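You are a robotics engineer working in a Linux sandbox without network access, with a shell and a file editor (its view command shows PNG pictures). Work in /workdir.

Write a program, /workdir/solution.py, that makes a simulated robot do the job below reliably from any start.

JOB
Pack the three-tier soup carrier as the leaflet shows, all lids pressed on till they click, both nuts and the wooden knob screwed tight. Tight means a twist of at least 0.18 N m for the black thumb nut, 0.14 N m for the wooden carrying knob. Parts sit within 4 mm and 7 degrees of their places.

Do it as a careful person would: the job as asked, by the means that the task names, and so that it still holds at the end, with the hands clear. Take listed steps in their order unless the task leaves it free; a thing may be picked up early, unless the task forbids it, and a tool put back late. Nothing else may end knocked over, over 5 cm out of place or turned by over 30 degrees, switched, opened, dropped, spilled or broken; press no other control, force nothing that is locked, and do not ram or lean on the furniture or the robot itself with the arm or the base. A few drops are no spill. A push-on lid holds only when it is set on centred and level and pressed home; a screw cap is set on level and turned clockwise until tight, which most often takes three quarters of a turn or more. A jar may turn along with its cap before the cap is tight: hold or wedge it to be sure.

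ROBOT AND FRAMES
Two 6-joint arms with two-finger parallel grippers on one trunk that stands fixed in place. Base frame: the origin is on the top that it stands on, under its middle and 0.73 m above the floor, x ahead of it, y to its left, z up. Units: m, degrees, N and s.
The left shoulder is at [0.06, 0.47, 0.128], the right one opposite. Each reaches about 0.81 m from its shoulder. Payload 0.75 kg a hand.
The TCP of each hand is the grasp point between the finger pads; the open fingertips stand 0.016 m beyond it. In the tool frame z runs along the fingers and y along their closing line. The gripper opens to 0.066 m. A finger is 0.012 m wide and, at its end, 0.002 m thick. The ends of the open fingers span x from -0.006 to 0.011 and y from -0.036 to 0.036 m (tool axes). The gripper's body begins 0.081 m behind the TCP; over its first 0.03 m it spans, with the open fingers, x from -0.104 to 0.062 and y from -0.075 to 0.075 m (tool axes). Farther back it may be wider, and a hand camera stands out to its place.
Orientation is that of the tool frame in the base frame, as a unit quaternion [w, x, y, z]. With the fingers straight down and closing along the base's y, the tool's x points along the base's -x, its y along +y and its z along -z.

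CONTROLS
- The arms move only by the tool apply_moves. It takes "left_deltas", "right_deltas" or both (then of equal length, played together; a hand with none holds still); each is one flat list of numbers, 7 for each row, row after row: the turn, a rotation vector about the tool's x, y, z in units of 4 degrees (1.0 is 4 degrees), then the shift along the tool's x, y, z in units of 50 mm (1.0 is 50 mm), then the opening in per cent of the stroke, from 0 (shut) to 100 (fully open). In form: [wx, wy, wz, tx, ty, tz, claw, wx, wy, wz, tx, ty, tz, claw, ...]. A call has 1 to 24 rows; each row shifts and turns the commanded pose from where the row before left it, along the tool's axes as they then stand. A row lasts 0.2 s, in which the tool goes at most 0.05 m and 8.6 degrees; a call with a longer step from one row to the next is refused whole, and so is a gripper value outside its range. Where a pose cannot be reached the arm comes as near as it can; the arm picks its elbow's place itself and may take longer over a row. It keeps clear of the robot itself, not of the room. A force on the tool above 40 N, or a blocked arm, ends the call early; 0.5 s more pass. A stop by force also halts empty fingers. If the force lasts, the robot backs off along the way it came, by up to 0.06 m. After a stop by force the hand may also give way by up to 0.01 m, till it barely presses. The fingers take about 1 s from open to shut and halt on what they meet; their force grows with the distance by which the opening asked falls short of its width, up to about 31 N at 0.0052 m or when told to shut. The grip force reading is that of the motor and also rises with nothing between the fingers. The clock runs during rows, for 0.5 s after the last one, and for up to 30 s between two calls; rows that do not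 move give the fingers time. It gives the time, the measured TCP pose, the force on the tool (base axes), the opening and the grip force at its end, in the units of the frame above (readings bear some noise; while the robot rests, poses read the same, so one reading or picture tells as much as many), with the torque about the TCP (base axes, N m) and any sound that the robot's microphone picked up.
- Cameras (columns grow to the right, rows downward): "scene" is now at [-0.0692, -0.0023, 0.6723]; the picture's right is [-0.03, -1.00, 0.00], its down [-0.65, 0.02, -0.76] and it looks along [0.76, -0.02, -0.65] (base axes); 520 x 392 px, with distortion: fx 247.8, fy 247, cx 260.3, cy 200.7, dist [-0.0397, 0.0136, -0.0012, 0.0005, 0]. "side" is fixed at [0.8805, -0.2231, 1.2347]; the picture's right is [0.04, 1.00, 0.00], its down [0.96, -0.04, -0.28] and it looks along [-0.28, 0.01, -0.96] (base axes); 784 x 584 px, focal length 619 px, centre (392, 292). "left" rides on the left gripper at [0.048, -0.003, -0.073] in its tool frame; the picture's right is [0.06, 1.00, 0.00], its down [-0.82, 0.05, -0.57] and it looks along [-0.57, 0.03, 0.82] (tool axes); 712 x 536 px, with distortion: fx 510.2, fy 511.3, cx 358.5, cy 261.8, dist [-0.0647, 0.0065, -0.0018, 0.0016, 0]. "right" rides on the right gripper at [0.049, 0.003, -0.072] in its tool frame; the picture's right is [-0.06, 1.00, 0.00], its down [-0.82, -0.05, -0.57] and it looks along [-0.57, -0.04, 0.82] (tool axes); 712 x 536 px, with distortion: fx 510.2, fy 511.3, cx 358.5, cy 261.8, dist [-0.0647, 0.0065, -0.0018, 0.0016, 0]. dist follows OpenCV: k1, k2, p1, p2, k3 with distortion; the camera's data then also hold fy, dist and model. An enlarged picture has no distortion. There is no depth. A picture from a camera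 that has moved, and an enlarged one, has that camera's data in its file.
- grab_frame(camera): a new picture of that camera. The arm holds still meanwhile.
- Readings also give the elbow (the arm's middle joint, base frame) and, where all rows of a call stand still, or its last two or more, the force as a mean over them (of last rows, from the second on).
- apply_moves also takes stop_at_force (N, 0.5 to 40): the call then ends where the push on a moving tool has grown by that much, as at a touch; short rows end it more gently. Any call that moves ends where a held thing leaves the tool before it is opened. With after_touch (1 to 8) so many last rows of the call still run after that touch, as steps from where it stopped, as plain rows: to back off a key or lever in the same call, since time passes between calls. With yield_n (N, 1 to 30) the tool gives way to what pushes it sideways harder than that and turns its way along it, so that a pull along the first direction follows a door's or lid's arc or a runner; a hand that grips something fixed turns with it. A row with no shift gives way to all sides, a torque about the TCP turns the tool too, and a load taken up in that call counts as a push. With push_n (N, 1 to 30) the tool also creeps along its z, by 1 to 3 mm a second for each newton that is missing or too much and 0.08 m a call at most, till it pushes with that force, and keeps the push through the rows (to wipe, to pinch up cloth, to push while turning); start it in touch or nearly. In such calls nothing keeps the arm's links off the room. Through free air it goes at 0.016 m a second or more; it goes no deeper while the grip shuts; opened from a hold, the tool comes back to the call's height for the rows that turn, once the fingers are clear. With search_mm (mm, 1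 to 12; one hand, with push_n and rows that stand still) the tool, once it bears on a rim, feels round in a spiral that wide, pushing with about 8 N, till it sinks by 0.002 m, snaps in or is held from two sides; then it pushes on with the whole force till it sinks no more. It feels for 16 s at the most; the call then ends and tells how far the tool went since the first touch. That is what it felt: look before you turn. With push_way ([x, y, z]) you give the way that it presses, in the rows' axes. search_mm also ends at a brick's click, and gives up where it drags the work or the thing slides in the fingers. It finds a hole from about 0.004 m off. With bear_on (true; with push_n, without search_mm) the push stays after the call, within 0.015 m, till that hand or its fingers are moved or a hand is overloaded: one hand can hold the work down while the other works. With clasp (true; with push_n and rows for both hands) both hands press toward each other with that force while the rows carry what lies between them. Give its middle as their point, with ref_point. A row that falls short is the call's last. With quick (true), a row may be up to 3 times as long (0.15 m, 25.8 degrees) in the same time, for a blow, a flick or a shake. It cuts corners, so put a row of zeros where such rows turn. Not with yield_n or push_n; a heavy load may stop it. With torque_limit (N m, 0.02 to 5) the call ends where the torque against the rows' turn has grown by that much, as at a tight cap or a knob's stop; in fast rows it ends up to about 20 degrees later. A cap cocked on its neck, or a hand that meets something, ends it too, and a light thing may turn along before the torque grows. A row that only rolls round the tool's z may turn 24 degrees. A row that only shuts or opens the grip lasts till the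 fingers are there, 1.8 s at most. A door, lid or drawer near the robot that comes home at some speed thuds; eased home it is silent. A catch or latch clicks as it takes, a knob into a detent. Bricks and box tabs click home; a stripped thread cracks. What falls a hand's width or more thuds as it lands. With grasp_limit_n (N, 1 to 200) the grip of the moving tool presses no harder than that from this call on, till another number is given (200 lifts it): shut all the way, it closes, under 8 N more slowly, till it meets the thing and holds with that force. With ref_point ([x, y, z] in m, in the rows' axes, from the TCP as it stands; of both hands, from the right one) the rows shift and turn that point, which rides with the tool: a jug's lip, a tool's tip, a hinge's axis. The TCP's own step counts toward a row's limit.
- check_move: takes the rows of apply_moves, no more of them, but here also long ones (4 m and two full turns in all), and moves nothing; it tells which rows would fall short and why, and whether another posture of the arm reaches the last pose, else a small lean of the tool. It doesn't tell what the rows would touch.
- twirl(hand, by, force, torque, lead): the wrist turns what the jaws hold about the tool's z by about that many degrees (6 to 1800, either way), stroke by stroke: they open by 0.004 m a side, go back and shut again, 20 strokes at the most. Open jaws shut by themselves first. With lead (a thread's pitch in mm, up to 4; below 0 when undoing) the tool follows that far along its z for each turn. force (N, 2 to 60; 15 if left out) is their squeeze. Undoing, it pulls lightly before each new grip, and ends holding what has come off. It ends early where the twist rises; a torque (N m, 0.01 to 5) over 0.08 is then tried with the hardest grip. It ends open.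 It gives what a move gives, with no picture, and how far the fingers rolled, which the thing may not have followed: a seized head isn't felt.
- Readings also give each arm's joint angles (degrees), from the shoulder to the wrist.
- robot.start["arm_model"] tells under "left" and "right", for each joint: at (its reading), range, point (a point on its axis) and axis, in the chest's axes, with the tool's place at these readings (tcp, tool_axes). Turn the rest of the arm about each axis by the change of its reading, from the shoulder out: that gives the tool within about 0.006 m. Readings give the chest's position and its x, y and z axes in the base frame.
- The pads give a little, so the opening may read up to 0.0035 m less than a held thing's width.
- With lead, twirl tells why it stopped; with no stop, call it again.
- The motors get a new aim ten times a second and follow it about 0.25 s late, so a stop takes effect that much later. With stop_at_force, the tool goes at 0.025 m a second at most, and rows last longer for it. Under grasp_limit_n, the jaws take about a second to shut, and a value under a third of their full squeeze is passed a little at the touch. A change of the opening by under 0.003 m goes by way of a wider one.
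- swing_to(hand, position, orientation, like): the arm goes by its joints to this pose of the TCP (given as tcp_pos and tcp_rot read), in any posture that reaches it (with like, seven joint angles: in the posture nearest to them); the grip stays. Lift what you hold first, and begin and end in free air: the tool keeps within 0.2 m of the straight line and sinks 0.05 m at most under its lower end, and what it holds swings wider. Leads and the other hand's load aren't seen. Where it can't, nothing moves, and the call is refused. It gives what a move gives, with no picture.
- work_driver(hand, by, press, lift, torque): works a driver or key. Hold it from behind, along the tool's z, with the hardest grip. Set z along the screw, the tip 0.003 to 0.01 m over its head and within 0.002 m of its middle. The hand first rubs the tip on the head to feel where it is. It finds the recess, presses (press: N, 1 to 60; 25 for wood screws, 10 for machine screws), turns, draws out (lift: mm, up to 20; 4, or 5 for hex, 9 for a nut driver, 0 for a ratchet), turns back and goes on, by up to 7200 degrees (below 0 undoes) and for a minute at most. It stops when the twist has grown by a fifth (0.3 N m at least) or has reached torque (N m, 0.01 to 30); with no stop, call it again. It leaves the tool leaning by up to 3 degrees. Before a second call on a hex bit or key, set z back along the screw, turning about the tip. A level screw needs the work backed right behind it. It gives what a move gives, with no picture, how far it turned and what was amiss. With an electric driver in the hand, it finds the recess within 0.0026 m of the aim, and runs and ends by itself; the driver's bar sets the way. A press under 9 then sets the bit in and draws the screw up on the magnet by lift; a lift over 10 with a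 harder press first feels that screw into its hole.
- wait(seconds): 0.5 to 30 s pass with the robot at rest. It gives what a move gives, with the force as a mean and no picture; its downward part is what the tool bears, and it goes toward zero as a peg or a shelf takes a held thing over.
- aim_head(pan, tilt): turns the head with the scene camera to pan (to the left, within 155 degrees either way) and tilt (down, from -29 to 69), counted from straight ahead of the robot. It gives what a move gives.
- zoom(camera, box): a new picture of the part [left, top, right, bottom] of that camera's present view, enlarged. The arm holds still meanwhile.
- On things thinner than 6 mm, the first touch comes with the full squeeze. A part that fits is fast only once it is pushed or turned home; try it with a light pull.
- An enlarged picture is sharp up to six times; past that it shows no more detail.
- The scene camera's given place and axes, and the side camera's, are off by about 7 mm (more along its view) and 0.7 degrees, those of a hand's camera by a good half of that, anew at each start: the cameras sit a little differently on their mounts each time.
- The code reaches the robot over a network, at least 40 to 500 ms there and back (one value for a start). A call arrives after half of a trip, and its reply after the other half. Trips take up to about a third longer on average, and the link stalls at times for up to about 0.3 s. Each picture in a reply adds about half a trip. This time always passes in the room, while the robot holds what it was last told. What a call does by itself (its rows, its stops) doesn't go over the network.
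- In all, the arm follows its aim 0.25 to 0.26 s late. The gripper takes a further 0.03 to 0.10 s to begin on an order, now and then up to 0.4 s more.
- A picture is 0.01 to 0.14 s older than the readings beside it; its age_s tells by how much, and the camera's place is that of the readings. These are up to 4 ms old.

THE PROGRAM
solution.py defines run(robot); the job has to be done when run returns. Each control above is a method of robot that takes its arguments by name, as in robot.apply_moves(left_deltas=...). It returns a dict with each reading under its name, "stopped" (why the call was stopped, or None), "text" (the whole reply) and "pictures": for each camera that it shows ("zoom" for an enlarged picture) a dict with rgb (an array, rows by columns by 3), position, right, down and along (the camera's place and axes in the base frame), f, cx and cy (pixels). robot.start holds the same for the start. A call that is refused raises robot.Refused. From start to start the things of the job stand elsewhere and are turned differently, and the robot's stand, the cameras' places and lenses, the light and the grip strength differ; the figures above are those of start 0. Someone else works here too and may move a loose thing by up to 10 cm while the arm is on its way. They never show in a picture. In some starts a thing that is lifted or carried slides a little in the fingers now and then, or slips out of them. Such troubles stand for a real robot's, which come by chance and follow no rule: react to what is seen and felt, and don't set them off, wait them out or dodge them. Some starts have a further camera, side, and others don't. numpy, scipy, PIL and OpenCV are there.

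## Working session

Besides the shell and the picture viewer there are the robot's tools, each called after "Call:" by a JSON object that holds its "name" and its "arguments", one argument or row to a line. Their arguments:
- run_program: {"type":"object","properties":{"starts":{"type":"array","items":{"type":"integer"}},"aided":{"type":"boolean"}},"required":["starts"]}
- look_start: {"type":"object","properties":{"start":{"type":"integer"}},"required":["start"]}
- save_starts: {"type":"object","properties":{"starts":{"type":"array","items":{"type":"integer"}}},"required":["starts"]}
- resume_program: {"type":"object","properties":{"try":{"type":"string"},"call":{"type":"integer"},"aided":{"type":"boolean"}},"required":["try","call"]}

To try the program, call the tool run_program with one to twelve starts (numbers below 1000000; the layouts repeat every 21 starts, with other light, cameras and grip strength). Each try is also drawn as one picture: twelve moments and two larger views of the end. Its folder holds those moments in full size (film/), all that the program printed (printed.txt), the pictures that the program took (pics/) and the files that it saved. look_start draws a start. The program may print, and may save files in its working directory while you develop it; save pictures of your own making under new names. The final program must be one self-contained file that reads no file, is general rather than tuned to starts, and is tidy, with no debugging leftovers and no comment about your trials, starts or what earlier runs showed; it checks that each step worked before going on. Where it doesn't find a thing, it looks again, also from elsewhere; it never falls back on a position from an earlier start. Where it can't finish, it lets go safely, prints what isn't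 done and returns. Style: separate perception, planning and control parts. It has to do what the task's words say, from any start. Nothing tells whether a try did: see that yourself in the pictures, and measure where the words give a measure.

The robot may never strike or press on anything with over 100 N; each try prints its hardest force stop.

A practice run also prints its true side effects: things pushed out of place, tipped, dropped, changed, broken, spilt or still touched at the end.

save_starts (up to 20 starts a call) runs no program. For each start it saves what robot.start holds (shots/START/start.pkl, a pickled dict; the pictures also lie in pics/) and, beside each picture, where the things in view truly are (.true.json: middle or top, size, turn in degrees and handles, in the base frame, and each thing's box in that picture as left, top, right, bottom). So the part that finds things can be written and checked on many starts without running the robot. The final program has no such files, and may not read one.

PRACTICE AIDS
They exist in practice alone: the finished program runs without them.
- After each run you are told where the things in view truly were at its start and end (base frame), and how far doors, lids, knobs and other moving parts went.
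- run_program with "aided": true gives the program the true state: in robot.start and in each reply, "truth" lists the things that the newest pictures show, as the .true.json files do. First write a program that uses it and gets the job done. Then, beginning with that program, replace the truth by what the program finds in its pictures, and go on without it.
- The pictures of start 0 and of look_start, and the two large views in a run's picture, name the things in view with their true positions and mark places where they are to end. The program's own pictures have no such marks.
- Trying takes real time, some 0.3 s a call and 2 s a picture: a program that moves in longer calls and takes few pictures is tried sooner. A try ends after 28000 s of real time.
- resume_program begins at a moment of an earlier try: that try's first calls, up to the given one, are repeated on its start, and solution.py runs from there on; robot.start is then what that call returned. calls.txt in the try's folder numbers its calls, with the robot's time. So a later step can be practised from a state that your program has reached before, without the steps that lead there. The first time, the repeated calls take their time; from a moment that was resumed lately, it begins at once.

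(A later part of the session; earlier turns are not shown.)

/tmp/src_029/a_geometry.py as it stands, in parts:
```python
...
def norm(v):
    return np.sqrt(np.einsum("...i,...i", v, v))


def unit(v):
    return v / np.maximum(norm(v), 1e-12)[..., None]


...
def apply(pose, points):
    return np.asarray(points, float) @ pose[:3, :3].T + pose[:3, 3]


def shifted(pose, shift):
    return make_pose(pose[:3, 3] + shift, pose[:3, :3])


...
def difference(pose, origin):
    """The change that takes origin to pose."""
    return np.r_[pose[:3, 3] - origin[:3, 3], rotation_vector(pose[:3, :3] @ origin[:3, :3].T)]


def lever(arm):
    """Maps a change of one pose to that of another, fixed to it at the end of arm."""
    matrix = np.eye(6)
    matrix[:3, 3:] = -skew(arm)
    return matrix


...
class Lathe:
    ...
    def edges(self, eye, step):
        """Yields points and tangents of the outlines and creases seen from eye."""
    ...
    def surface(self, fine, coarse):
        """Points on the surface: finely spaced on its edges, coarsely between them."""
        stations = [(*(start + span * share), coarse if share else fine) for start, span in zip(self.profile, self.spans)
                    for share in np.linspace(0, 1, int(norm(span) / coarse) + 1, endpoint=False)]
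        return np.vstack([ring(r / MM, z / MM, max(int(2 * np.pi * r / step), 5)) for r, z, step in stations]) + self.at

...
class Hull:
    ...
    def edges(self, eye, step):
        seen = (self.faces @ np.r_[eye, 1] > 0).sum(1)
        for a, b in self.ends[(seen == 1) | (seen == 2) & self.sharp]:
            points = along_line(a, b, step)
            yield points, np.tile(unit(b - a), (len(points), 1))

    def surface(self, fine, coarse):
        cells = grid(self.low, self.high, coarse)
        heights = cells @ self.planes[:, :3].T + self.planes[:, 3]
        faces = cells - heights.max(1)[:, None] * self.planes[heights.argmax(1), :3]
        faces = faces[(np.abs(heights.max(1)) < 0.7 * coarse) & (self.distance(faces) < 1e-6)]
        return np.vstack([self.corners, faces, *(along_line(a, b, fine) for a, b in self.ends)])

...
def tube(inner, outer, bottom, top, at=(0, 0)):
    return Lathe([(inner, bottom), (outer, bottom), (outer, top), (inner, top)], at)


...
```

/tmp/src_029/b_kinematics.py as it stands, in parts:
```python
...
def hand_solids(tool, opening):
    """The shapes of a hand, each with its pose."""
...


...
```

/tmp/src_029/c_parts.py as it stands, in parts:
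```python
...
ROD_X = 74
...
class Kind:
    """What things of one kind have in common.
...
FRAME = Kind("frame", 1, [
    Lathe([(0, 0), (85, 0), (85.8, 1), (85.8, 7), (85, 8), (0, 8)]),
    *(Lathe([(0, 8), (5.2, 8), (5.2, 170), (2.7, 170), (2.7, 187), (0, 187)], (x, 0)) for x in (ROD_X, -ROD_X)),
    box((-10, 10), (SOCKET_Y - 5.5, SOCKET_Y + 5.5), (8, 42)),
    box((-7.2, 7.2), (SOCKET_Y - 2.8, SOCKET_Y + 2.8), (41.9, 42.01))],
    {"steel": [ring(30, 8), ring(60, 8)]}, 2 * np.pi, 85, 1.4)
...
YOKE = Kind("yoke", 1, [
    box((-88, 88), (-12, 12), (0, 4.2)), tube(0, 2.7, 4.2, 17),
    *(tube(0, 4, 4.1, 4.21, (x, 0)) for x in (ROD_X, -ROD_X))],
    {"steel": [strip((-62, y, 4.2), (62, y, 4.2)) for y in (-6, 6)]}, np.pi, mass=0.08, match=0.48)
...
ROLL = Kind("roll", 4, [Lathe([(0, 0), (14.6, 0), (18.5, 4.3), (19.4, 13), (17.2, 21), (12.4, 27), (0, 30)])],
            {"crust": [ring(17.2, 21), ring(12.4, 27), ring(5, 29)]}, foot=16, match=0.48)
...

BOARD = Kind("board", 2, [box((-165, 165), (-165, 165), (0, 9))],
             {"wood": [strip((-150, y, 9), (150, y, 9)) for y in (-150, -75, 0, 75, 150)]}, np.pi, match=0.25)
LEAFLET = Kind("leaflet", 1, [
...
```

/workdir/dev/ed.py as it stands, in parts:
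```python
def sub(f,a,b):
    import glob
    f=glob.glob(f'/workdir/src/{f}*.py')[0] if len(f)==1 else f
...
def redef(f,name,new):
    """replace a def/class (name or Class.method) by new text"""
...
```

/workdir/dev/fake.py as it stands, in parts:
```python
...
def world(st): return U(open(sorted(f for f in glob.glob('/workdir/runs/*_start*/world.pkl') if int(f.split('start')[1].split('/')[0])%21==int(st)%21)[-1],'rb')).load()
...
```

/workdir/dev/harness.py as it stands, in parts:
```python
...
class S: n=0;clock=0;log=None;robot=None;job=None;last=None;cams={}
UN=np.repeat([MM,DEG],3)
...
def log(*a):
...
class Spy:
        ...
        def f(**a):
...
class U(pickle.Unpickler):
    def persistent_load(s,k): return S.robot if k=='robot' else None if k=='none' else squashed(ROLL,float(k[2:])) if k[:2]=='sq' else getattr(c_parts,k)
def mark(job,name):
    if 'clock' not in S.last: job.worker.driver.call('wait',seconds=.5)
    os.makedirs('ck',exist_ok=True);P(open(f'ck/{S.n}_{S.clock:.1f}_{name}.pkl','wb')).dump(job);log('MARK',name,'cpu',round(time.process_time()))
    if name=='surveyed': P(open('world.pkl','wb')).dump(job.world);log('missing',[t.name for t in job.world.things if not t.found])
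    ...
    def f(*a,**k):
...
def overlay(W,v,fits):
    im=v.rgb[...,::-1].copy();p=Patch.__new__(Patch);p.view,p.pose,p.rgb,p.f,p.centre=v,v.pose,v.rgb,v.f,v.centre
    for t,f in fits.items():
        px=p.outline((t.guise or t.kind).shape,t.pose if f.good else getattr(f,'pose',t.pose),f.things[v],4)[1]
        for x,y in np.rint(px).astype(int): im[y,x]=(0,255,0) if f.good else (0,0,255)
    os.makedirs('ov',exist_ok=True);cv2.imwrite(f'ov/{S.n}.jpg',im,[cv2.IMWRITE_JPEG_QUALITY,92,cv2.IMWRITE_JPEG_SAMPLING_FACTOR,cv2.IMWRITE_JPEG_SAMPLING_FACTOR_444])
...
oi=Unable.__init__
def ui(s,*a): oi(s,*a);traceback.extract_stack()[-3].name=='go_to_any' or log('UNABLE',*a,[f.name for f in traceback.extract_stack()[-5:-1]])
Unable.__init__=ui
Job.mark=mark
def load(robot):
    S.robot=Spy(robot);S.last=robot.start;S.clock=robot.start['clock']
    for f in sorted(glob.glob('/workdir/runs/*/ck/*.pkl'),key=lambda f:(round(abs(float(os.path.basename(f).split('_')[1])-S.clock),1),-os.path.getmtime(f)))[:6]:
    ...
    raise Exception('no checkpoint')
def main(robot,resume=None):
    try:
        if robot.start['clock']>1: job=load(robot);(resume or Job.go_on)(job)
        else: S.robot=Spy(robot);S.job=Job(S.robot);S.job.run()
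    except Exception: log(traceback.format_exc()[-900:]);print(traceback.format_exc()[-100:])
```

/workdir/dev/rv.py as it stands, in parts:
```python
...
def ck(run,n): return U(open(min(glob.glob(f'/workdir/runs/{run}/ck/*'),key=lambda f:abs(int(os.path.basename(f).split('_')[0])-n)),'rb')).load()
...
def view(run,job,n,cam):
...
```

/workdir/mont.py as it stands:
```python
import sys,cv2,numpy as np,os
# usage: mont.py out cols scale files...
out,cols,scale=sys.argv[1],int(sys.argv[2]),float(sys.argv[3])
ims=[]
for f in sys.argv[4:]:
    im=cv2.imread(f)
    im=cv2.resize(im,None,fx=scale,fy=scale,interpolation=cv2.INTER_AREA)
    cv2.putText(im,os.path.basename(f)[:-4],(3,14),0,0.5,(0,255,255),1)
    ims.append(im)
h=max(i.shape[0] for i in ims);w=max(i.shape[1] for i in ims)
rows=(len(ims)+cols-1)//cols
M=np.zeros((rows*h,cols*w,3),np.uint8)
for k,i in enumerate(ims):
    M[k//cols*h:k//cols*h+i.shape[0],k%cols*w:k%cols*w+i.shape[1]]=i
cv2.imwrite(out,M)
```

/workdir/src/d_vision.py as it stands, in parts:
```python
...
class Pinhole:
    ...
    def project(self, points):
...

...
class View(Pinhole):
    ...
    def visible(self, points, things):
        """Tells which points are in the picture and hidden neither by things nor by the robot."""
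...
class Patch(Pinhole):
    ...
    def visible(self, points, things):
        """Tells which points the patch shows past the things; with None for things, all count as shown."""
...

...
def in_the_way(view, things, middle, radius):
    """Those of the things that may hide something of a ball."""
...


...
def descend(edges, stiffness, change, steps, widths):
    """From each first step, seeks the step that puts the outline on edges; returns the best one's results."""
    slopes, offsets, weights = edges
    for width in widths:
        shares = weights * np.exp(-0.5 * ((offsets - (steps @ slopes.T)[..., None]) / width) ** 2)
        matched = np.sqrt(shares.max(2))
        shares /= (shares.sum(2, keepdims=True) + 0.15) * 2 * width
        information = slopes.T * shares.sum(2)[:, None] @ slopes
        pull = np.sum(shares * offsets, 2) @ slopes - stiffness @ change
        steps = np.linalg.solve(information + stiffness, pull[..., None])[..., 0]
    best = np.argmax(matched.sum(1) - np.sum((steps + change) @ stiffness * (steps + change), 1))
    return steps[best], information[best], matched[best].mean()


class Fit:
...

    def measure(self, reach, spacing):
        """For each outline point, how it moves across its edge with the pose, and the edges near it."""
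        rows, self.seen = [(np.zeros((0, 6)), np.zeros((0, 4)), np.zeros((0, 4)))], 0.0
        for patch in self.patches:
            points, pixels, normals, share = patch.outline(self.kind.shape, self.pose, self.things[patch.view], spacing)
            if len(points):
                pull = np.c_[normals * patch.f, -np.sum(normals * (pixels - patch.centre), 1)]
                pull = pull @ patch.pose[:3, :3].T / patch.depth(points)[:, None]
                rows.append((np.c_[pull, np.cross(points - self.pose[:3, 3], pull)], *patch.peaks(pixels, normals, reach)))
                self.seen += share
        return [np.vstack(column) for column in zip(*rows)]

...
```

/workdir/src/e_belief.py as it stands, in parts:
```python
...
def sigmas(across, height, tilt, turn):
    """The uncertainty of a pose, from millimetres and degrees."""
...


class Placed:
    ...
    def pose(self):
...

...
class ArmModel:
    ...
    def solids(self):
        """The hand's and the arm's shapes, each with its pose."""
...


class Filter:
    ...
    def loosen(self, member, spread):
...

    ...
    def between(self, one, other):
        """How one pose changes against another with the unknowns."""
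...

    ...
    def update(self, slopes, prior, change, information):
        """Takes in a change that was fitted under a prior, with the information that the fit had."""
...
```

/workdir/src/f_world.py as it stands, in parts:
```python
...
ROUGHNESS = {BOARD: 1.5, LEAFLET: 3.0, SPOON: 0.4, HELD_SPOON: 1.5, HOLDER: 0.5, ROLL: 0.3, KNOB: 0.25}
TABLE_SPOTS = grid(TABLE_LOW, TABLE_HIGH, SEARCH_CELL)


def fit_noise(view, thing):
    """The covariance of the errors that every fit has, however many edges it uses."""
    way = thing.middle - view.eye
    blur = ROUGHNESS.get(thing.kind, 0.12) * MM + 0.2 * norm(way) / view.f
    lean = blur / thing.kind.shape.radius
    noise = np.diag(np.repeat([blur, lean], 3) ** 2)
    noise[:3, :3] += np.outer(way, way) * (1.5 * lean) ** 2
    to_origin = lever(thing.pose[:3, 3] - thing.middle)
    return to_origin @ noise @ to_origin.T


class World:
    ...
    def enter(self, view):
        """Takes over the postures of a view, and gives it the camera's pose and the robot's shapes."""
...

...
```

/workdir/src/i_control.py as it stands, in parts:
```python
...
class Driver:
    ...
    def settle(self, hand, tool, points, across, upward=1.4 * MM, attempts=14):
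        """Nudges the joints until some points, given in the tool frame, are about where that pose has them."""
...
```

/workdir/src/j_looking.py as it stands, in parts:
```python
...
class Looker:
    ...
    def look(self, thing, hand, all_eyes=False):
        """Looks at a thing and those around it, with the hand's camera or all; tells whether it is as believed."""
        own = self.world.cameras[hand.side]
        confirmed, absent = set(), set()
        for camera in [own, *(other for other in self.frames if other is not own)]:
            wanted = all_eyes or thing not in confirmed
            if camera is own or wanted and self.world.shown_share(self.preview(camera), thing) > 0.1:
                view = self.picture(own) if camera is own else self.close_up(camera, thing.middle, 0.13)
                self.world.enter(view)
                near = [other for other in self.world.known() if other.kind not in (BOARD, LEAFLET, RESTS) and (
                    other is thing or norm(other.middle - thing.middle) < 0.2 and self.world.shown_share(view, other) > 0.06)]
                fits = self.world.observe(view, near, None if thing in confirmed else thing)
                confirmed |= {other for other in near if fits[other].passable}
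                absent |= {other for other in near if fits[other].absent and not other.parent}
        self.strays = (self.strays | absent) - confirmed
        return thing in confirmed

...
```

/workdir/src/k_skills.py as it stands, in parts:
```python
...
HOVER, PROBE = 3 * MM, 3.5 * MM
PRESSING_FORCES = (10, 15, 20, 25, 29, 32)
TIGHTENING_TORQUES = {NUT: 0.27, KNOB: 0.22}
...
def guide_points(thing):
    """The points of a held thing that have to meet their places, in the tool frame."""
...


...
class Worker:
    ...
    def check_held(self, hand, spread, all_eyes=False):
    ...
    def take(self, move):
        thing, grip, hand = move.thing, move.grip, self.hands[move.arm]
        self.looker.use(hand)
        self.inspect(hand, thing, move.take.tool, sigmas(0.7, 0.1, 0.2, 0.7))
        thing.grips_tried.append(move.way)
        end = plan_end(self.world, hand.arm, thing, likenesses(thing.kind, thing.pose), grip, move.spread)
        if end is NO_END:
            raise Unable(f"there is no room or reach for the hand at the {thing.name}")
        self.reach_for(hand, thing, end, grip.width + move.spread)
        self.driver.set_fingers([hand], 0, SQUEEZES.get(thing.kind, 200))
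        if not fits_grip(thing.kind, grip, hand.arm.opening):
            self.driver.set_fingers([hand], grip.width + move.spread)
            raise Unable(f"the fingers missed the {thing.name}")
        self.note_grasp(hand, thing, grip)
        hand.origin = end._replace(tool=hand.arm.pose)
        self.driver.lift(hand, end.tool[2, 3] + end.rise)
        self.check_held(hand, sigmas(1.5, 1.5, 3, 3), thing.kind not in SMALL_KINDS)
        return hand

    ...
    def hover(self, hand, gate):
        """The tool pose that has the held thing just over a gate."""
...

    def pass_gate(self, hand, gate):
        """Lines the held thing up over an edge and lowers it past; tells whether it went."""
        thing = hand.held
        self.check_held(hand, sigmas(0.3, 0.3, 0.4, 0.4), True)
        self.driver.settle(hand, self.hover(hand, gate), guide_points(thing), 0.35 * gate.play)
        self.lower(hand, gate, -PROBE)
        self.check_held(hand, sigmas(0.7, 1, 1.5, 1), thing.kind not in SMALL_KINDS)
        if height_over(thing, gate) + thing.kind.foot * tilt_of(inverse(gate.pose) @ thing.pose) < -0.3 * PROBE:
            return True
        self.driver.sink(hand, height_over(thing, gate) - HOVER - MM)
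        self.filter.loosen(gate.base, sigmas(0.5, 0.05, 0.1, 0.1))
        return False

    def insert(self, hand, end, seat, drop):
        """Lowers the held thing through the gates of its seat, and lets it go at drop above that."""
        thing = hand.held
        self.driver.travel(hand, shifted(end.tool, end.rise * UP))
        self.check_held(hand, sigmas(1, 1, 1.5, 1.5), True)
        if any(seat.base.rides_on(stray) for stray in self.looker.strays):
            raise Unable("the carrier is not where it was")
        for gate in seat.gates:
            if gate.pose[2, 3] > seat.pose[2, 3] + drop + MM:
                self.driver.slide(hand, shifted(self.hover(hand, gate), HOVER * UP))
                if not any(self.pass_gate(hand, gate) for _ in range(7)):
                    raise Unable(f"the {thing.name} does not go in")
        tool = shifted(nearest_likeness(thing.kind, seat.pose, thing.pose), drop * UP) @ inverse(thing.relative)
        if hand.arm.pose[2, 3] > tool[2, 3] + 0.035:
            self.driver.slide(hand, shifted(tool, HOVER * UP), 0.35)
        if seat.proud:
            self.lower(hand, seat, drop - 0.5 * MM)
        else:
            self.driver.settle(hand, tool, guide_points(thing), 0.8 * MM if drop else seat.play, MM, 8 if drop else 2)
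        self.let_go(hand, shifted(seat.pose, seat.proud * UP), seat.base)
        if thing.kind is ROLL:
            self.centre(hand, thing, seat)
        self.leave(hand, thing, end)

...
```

View /workdir/v/a.png

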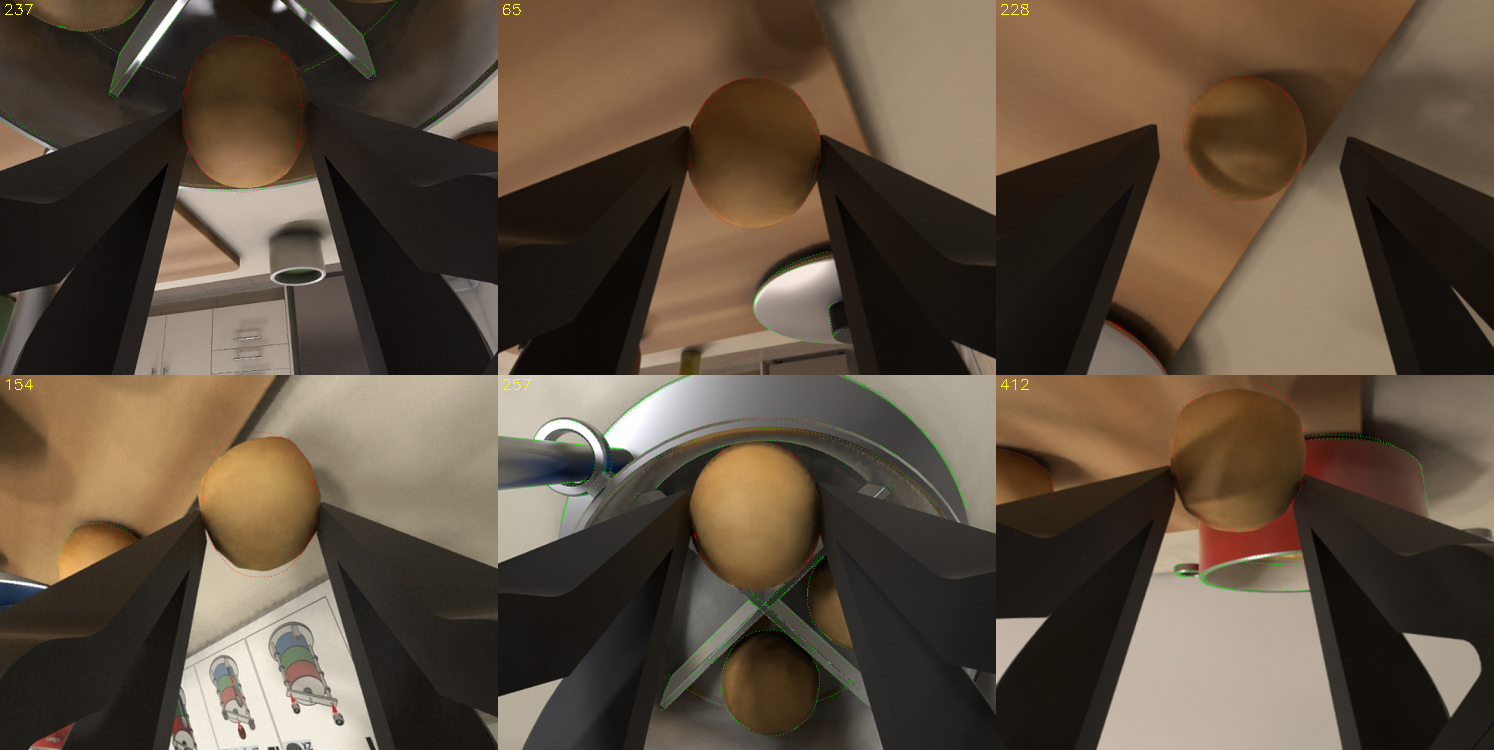

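```bash
cd /workdir && python mont.py v/a.png 2 1 runs/030_start13/ov/{889,894,901,902}.jpg
```

```text
(no output)
```

View /workdir/v/a.png

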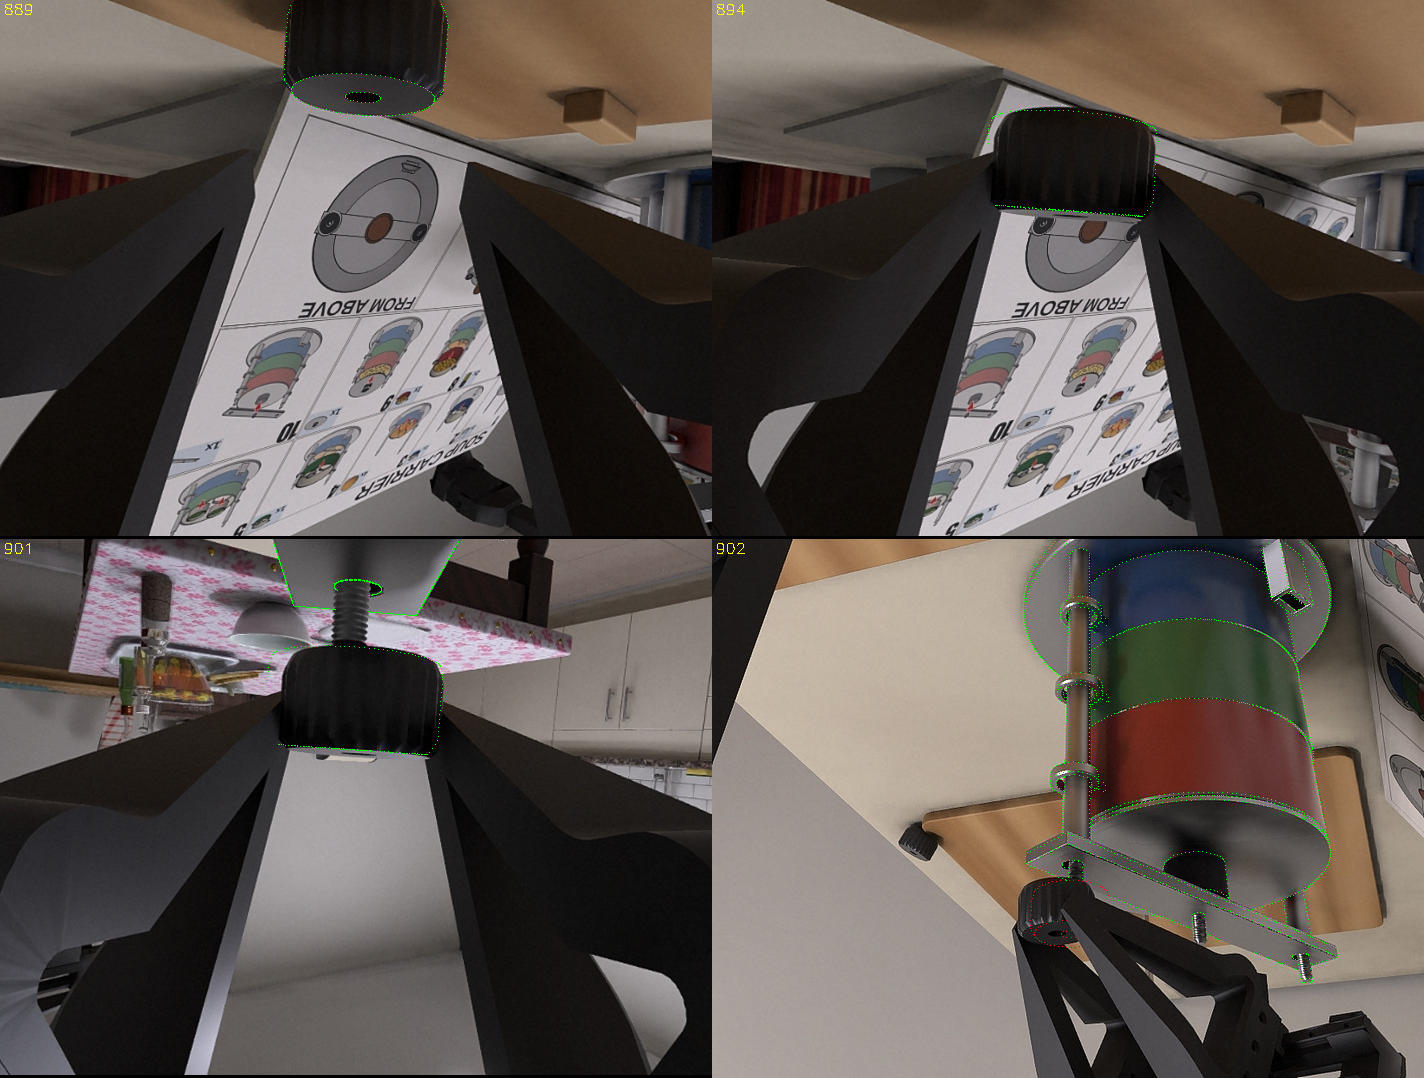

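```bash
cd /workdir && cat > /tmp/e.py <<'EOF'
from ed import *
sub('c','''
BOARD = Kind("board"''','''# What a hand's camera may see of a thing from so near by that the rest is out of view.
DETAILS = {FRAME: [Kind("socket", 1, FRAME.shape.solids[3:], {}),
                   *(Kind("stud", 1, [tube(0, 2.7, 176, 187, (x, 0))], {}) for x in (ROD_X, -ROD_X))],
           YOKE: [Kind("stud", 1, YOKE.shape.solids[1:2], {})]}

BOARD = Kind("board"''')
sub('d','''np.argmax(matched.sum(1) - np.sum(''','''np.argmax(matched.mean(1) * min(len(slopes), 120) - np.sum(''')
sub('d','''    def measure(self, reach, spacing):''','''    def weaken(self, prior, noise):
        """Makes the result what it would be if the measurement had this further noise."""
        stiffness, kept = np.linalg.inv(prior), np.linalg.inv(np.eye(6) + self.information @ noise)
        pull, self.information = kept @ (self.information + stiffness) @ self.change, kept @ self.information
        self.change = np.linalg.solve(self.information + stiffness, pull)

    def measure(self, reach, spacing):''')
redef('f','fit_noise','''
def fit_noise(view, kind, pose):
    """The covariance of the errors that every fit has, however many edges it uses."""
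    middle = apply(pose, kind.shape.middle)
    way = middle - view.eye
    blur = ROUGHNESS.get(kind, 0.12) * MM + 0.2 * norm(way) / view.f
    lean = blur / kind.shape.radius
    noise = np.diag(np.repeat([blur, lean], 3) ** 2)
    noise[:3, :3] += np.outer(way, way) * (1.5 * lean) ** 2
    to_origin = lever(pose[:3, 3] - middle)
    return to_origin @ noise @ to_origin.T
''')
redef('f','World.shown_share','''
    def shown_share(self, view, thing, detail=None):
        """The share of a thing, or of a detail of it, that lies in a view and is not hidden by others."""
        others = in_the_way(view, self.solids(but=thing), thing.middle, thing.kind.shape.radius)
        return view.visible(apply(thing.pose, (detail or thing.kind).surface[::5]), others).mean()

    def guise(self, view, thing):
        """What a view shows of a thing: the thing as it now looks, a detail, or None."""
        share = self.shown_share(view, thing)
        details = (detail for detail in DETAILS.get(thing.kind, ()) if share < 0.2 and self.shown_share(view, thing, detail) > 0.5
                   and 0.03 < view.depth(apply(thing.pose, detail.shape.middle)) < 0.2)
        return next(details, thing.guise or thing.kind if share > 0.06 else None)
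''')
redef('f','World.observe','''
    def learn(self, view, thing, sought):
        """Fits a thing to a view and takes in the result. A sought thing that is not where expected is sought farther off."""
        self.enter(view)
        kind, others = self.guise(view, thing) or thing.kind, self.solids(but=thing)
        slopes, grain = self.filter.between(thing, view.camera), FINEST_GRAIN * (1.7 if thing.kind is ROLL else 1)
        prior = slopes @ self.filter.covariance @ slopes.T + fit_noise(view, kind, thing.pose)
        fit = Fit([view], kind, thing.pose, prior, others, grain)
        if sought and fit.seen > 0.45 and not fit.good:
            wider = prior + slopes[:, thing.slots] * SECOND_THOUGHTS ** 2 @ slopes[:, thing.slots].T
            second = Fit([view], kind, thing.pose, wider, others, grain)
            if second.good and second.seen > 0.4 and (second.quality > fit.quality + 0.15 or fit.surprise > 5):
                self.filter.loosen(thing, SECOND_THOUGHTS)
                fit, prior = second, wider
        if fit.passable if sought else fit.good:
            if thing.parent and thing.parent is view.camera.parent:
                depth = np.r_[unit(thing.middle - view.eye) * HELD_DEPTH_NOISE, 0, 0, 0]
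                fit.weaken(prior, np.outer(depth, depth))
            self.filter.update(slopes, prior, fit.change, fit.information)
        return fit

    def observe(self, view, things, sought=None):
        """Learns from how the things look in a view, from the plainest to the sought one; returns the fit of each."""
        def plainness(thing):
            share = view.visible(apply(thing.pose, thing.kind.surface[::5]), []).mean()
            return (thing is not sought) * share ** 2 * thing.kind.shape.radius ** 0.3 / ROUGHNESS.get(thing.kind, 0.12)

        self.enter(view)
        fits = {thing: self.learn(view, thing, thing is sought) for thing in sorted(things, key=plainness, reverse=True)}
        self.enter(view)
        return fits
''')
sub('f','TABLE_SPOTS = grid','''SECOND_THOUGHTS = sigmas(2.5, 2.5, 2, 2)
# A hand's camera sees what that hand holds always from the same side, and so with the same error in depth.
HELD_DEPTH_NOISE = 4 * MM
TABLE_SPOTS = grid''')
sub('j','''norm(other.middle - thing.middle) < 0.2 and self.world.shown_share(view, other) > 0.06)]''','''norm(other.middle - thing.middle) < 0.2 and self.world.guise(view, other))]''')
sub('j','near, None if thing in confirmed else thing)','near, thing)')
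sub('k','self.check_held(hand, sigmas(1.5, 1.5, 3, 3), thing','self.check_held(hand, sigmas(1, 1, 2.5, 2.5) * (1 if thing.kind in SMALL_KINDS else 1.4), thing')
sub('k','''        self.check_held(hand, sigmas(1, 1, 1.5, 1.5), True)
        if any''','''        self.check_held(hand, sigmas(0.7, 0.7, 1.2, 1.2), True)
        if any''')
sub('k','''    def pass_gate(self, hand, gate):
        """Lines the held thing up over an edge and lowers it past; tells whether it went."""
        thing = hand.held
        self.check_held(hand, sigmas(0.3, 0.3, 0.4, 0.4), True)
        self.driver.settle(hand, self.hover(hand, gate), guide_points(thing), 0.35 * gate.play)''','''    def pass_gate(self, hand, gate, aside):
        """Lines the held thing up over an edge, or so many plays aside, and lowers it past; tells whether it went."""
        thing, across = hand.held, unit(hand.arm.pose[:3, 1] * [1, 1, 0])
        self.check_held(hand, sigmas(0.3, 0.3, 0.4, 0.4), True)
        tool = shifted(self.hover(hand, gate), gate.play * (aside[0] * np.cross(UP, across) + aside[1] * across))
        self.driver.settle(hand, tool, guide_points(thing), 0.35 * gate.play)''')
sub('k','self.pass_gate(hand, gate) for _ in range(7)','self.pass_gate(hand, gate, aside) for aside in GROPING')
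sub('k','PRESSING_FORCES =','GROPING = ((0, 0), (0, 0), (1, 0), (-1, 0), (0, 0.8), (0, -0.8), (0, 0), (2, 0), (-2, 0))\nPRESSING_FORCES =')
sub('/workdir/dev/harness.py',"(t.guise or t.kind).shape,t.pose if","f.kind.shape,t.pose if")
sub('/workdir/dev/harness.py',"def ui(s,*a): oi(s,*a);traceback.extract_stack()[-3].name=='go_to_any' or log('UNABLE',*a,[f.name for f in traceback.extract_stack()[-5:-1]])","""def ui(s,*a):
    oi(s,*a)
    if any(f.name=='go_to_any' for f in traceback.extract_stack()): return
    log('UNABLE',*a,[f.name for f in traceback.extract_stack()[-5:-1]]);S.unables=getattr(S,'unables',0)+1
    if S.unables>getattr(S,'most',99): raise KeyError('too many')""")
sub('/workdir/dev/harness.py',"def mark(job,name):\n","def mark(job,name):\n    S.unables=0\n")
sub('/workdir/dev/harness.py',"def main(robot,resume=None):\n","def main(robot,resume=None):\n    S.most=1 if robot.start['clock']>1 else 5\n")
EOF
./py /tmp/e.py; grep -n "883_\|_done" <(ls runs/030_start13/ck); tail -n +883 runs/030_start13/calls.txt | head -4 | cut -c1-80
```

```text
1:884_1241.8_done.pkl
883 1241.8 s wait
884 1246.7 s apply_moves
885 1246.8 s grab_frame
886 1251.5 s apply_moves
```

Call:
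{"name": "resume_program", "arguments": {
  "try": "030_start13",
  "call": 883
}}

```text
start 13: the program ran to its end; ended at 1475 s after 254 calls; force stops 0; side effects: carrier nut is still touched; picture: runs/031_start13/film.png
truly, at the start (base frame, m): carrier frame middle [0.411, -0.037, 0.093], turned -92.0 degrees; blue tin middle [0.36, -0.485, 0.034], turned -35.0 degrees; green tin middle [0.598, -0.481, 0.034], turned 170.0 degrees; red soup tin middle [0.327, 0.349, 0.034], turned -149.0 degrees; mini roll middle [0.273, -0.325, 0.015], turned 100.0 degrees; mini roll middle [0.382, -0.287, 0.024], turned -28.0 degrees; mini roll middle [0.597, -0.214, 0.024], turned 132.0 degrees; mini roll middle [0.498, -0.224, 0.024], turned 131.0 degrees; chutney pot middle [0.633, -0.07, 0.015], turned -80.0 degrees; oil phial middle [0.532, 0.196, 0.028], turned 19.0 degrees; chutney pot middle [0.625, -0.138, 0.015], turned -169.0 degrees; oil phial middle [0.246, 0.198, 0.019], turned 153.0 degrees; carrier yoke middle [0.466, 0.103, 0.026], turned 9.0 degrees; carrier spoon middle [0.491, 0.18, 0.083], turned 90.0 degrees; chutney lid middle [0.65, -0.363, 0.016], turned 0.0 degrees; chutney lid middle [0.557, -0.02, 0.008], turned 88.0 degrees
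truly, at the end (base frame, m): carrier frame middle [0.396, -0.1, 0.093], turned -62.0 degrees; blue tin middle [0.396, -0.099, 0.033], turned 118.0 degrees; green tin middle [0.397, -0.1, 0.079], turned -62.0 degrees; red soup tin middle [0.398, -0.1, 0.125], turned -62.0 degrees; carrier yoke middle [0.398, -0.1, 0.179], turned -61.0 degrees; carrier spoon middle [0.491, 0.18, 0.083], turned 90.0 degrees; soup tin lid middle [0.398, -0.1, 0.158], turned 29.0 degrees; black thumb nut middle [0.436, -0.17, 0.196], turned 155.0 degrees; black thumb nut middle [0.654, 0.099, 0.013], turned -87.0 degrees; wooden carrying knob middle [0.548, 0.261, 0.026], turned 61.0 degrees; leaflet middle [0.201, -0.055, 0.133], turned 90.0 degrees; beech board middle [0.482, -0.355, 0.005], turned 90.0 degrees
('too many')
                                       ^^^^^^^^^^^^^^^^^^^^^^^^^^
KeyError: 'too many'
```

```bash
cd /workdir && W=110 ./lr 031 13 890 935; W=110 ./lr 031 13 936 1200 | grep -E "gate|UNABLE|MOVE|stroke|SEAT"; python mont.py v/a.png 2 0.9 $(for n in $(grep -E "see .* nut" runs/031_start13/log.txt | awk '$1>903{print $1}' | head -3); do echo runs/031_start13/ov/$n.jpg; done)
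```

```text
891 settle 1 [-0.1 0.4 2.1] -> [-0.5 0.7 -0.3]
892 fingers [25.9]
894 see left nut ok q0.64 v0.84 s4.0 [-0.1 1.1 0.4 2.3 -2.6 -0.1] +0
898 see left nut ok q0.61 v0.86 s3.7 [-1.4 0.3 -0.1 -0.0 0.4 0.0] +0
899 see scene nut ok q0.54 v0.23 s1.6 [5.3 -0.3 -4.8 -0.0 -0.0 0.1] +2
900 see right nut faint q0.47 v0.74 s3.0 [-1.2 -7.5 2.2 -0.3 -0.3 0.0] +6
902 see left nut ok q0.62 v0.86 s3.9 [-0.5 0.1 -0.0 0.2 0.1 -0.0] +2
903 see scene nut BAD q0.46 v0.27 s2.7 [-1.1 0.4 2.2 -0.0 -0.2 -0.0] +2
904 see right nut faint q0.50 v0.74 s2.5 [-1.1 -5.2 2.3 -0.4 -0.1 0.0] +6
906 settle 2 [2.4 -0.6 -0.1] -> [0.1 -0.2 -0.1]
907 sink 6.5 [0.6 -1.2 -0.5] F [-0.8 4.5 4.2]
908 sink 6.0 [0.3 -0.6 0.1] F [0.3 1.5 5.1]
909 see left nut ok q0.61 v0.87 s3.0 [-0.5 0.3 0.0 0.2 0.1 -0.0] +2
910 sink -2.7 [-1.7 0.1 2.0] F [2.2 -4.6 -3.2]
910 gate False [0.8 -2.0 3.3 -0.8 -0.5 0.0]
911 see left nut ok q0.62 v0.86 s2.8 [-0.3 0.4 0.0 0.0 0.0 0.0] +1 frame q0.48 v0.74 s1
912 see scene nut BAD q0.35 v0.27 s1.8 [-4.4 0.7 4.9 -0.1 -0.2 -0.0] +2
913 see right nut BAD q0.46 v0.75 s3.7 [-0.5 -4.3 2.4 -0.5 -0.3 0.0] +6
916 settle 3 [2.3 -2.2 -0.9] -> [-0.0 0.2 0.6]
917 sink 7.1 [0.4 -0.9 -1.0] F [0.7 -2.4 5.4]
918 sink 6.0 [0.3 -0.5 -0.1] F [-11.6 17.0 0.8]
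919 see left nut ok q0.67 v0.86 s3.4 [-0.8 0.6 -0.1 -0.2 0.2 -0.1] +2
920 sink -2.9 [-1.6 -0.2 3.4] F [-0.5 1.9 -4.9]
920 gate False [0.2 -1.3 4.5 -0.9 -0.4 -0.0]
921 see left nut ok q0.68 v0.86 s3.4 [-0.6 0.6 0.0 0.1 0.0 -0.0] +2
922 see scene nut BAD q0.41 v0.25 s1.1 [2.2 0.3 -2.4 -0.0 -0.0 0.0] +2
923 see right nut ok q0.60 v0.74 s2.2 [0.1 -7.2 3.4 -2.0 -2.1 0.1] +6
930 settle 7 [4.2 -4.9 1.8] -> [-0.3 -0.2 0.7]
931 sink 7.2 [0.5 -1.3 -0.3] F [0.4 -1.0 5.2]
932 sink 6.9 [0.8 -1.5 0.1] F [3.0 -3.8 5.3]
933 see left nut ok q0.59 v0.85 s3.7 [0.2 2.3 -1.1 1.9 2.1 -0.3] +1 frame q0.47 v0.66 s0
934 sink -2.8 [-1.5 -0.0 2.9] F [-1.6 1.0 -5.2]
934 gate False [1.0 -0.1 4.0 0.3 1.4 0.0]
935 see left nut ok q0.61 v0.87 s4.2 [-1.2 -0.1 -0.1 0.0 0.2 -0.2] +1 frame q0.49 v0.83 s1
949 gate False [2.5 -2.1 4.5 -0.9 -0.1 -0.0]
969 gate False [3.1 -1.8 4.9 0.8 0.6 0.0]
979 gate False [1.6 0.5 5.0 1.6 0.9 0.0]
988 gate False [1.7 -0.3 4.9 -0.7 -0.0 -0.0]
1000 gate False [-0.6 0.7 3.5 -0.6 -0.4 -0.0]
1012 gate False [2.8 -3.0 5.0 -0.8 -0.4 -0.0]
1012 UNABLE the nut does not go in ['f', 'fill', 'bring', 'insert']
1025 MOVE nut left pitch 60 at [-5.9 0.0 18.7] cost 1.1/4.8 [398.2 207.0 10.4] tilt 0 -> [435.7 -164.0 180.5] 
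1052 gate False [1.7 -0.7 4.5 -0.5 -0.4 -0.0]
1064 gate False [0.6 -0.6 3.2 -0.5 -0.1 -0.0]
1077 gate False [0.1 -0.2 3.3 -0.8 -0.3 -0.0]
1085 gate False [1.8 -2.9 4.5 -1.6 -0.6 -0.0]
1094 gate False [2.5 -0.9 5.1 -1.2 -0.9 0.0]
1103 gate False [1.9 -1.5 5.1 -0.5 0.0 -0.0]
1117 gate False [1.0 -1.6 3.7 -0.8 -0.0 -0.0]
1127 gate False [0.5 0.8 3.6 -0.9 -0.3 -0.0]
1138 gate False [2.8 -4.8 4.0 -1.0 -0.5 -0.0]
1138 UNABLE the nut does not go in ['f', 'fill', 'bring', 'insert']
```

View /workdir/v/a.png

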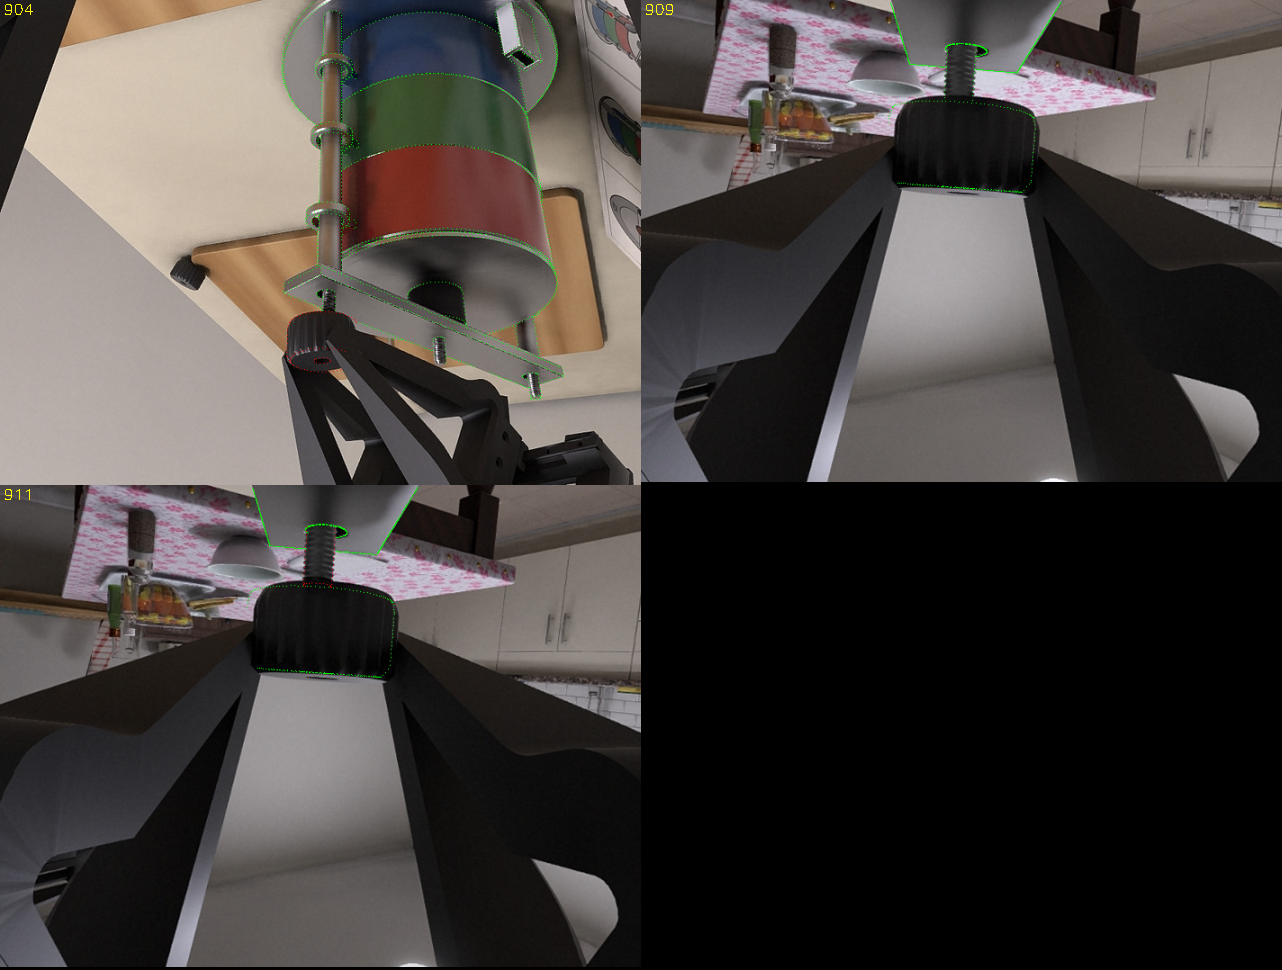

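```bash
cd /workdir && grep -oh '"name": "\(black thumb nut\|wooden carrying knob\)", "centre": [^]]*], "size": [^]]*]' shots/*/pics/*.true.json | sed -E 's/"centre": [^]]*], //' | sort | uniq -c; cat > /tmp/t.py <<'EOF'
from rv import *
run='031_start13';job=ck('030_start13',884);W=job.world
for s in SIDES: c=W.cameras[s];print(s,c.relative[:3,3]/MM,difference(c.relative,c.read_mount)/UN,np.sqrt(np.diag(W.filter.covariance)[c.slots])/UN)
ims=[]
for n,o in ((889,.041),(909,.0259)):
    v=view(run,job,n,'left');a=W.arms['left'];im=cv2.resize(np.uint8(255*(v.rgb[...,::-1]/255)**.55),None,fx=2.5,fy=2.5,interpolation=cv2.INTER_CUBIC)
    for sh,p in hand_solids(a.pose,o)[:2]:
        for x,y in np.rint(v.project(sh.edges(p,v.eye,.001)[0])*2.5+.75).astype(int): cv2.circle(im,(x,y),1,(0,255,0),-1)
    ims.append(im[0:650,520:1280])
cv2.imwrite('/workdir/v/a.png',np.hstack(ims))
EOF
./py /tmp/t.py
```

```text
left [ 46.0  -3.8 -75.0] [-0.6  0.0 -1.7  0.2  0.1 -0.8] [0.2 1.4 0.5 0.0 0.0 1.7]
right [ 45.4   3.2 -74.0] [-2.5  0.3 -0.0  0.2 -0.1 -1.2] [0.1 1.3 0.2 0.0 0.0 1.6]
```

View /workdir/v/a.png

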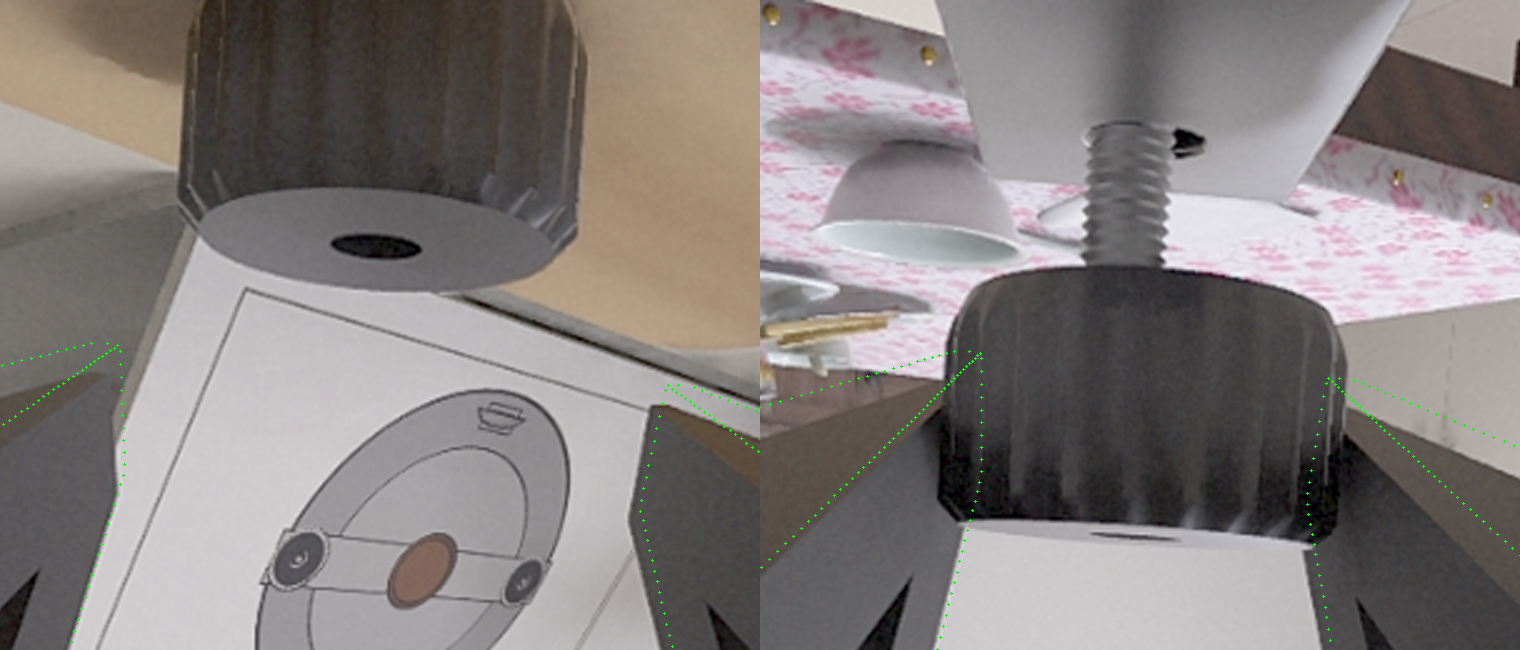

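```bash
cd /workdir && cat > /tmp/t.py <<'EOF'
import cv2,numpy as np,re
L=[l for l in open('/workdir/runs/031_start13/log.txt') if 'see right nut' in l];ims=[]
for l in L[1:7]:
    n=l.split()[0];im=cv2.imread(f'/workdir/runs/031_start13/ov/{n}.jpg')[305:425,305:425]
    ims.append(cv2.putText(cv2.resize(np.uint8(255*(im/255)**.7),None,fx=3.6,fy=3.6,interpolation=cv2.INTER_CUBIC),n,(5,20),0,.6,(255,0,0),2))
cv2.imwrite('/workdir/v/a.png',np.vstack([np.hstack(ims[:3]),np.hstack(ims[3:])]))
EOF
./py /tmp/t.py; W=110 ./lr 031 13 936 985 | grep -E "right|settle"
```

```text
937 see right nut BAD q0.50 v0.75 s3.9 [-0.5 -4.2 2.5 -0.4 -0.4 0.1] +6
945 settle 8 [1.4 0.0 0.2] -> [0.5 0.3 0.8]
952 see right nut ok q0.61 v0.74 s2.7 [-0.8 -9.9 3.9 -2.9 -1.5 -0.1] +6
965 settle 13 [4.1 -5.1 2.1] -> [0.5 -0.2 0.2]
972 see right nut ok q0.64 v0.74 s2.5 [-2.0 -8.4 4.3 -3.1 -1.5 -0.1] +6
975 settle 3 [5.5 -4.0 2.7] -> [0.0 -0.2 0.9]
981 see right nut ok q0.57 v0.72 s1.6 [-1.6 -5.6 1.9 -0.3 -0.4 -0.0] +6
984 settle 3 [4.1 0.1 1.7] -> [0.2 0.3 0.0]
```

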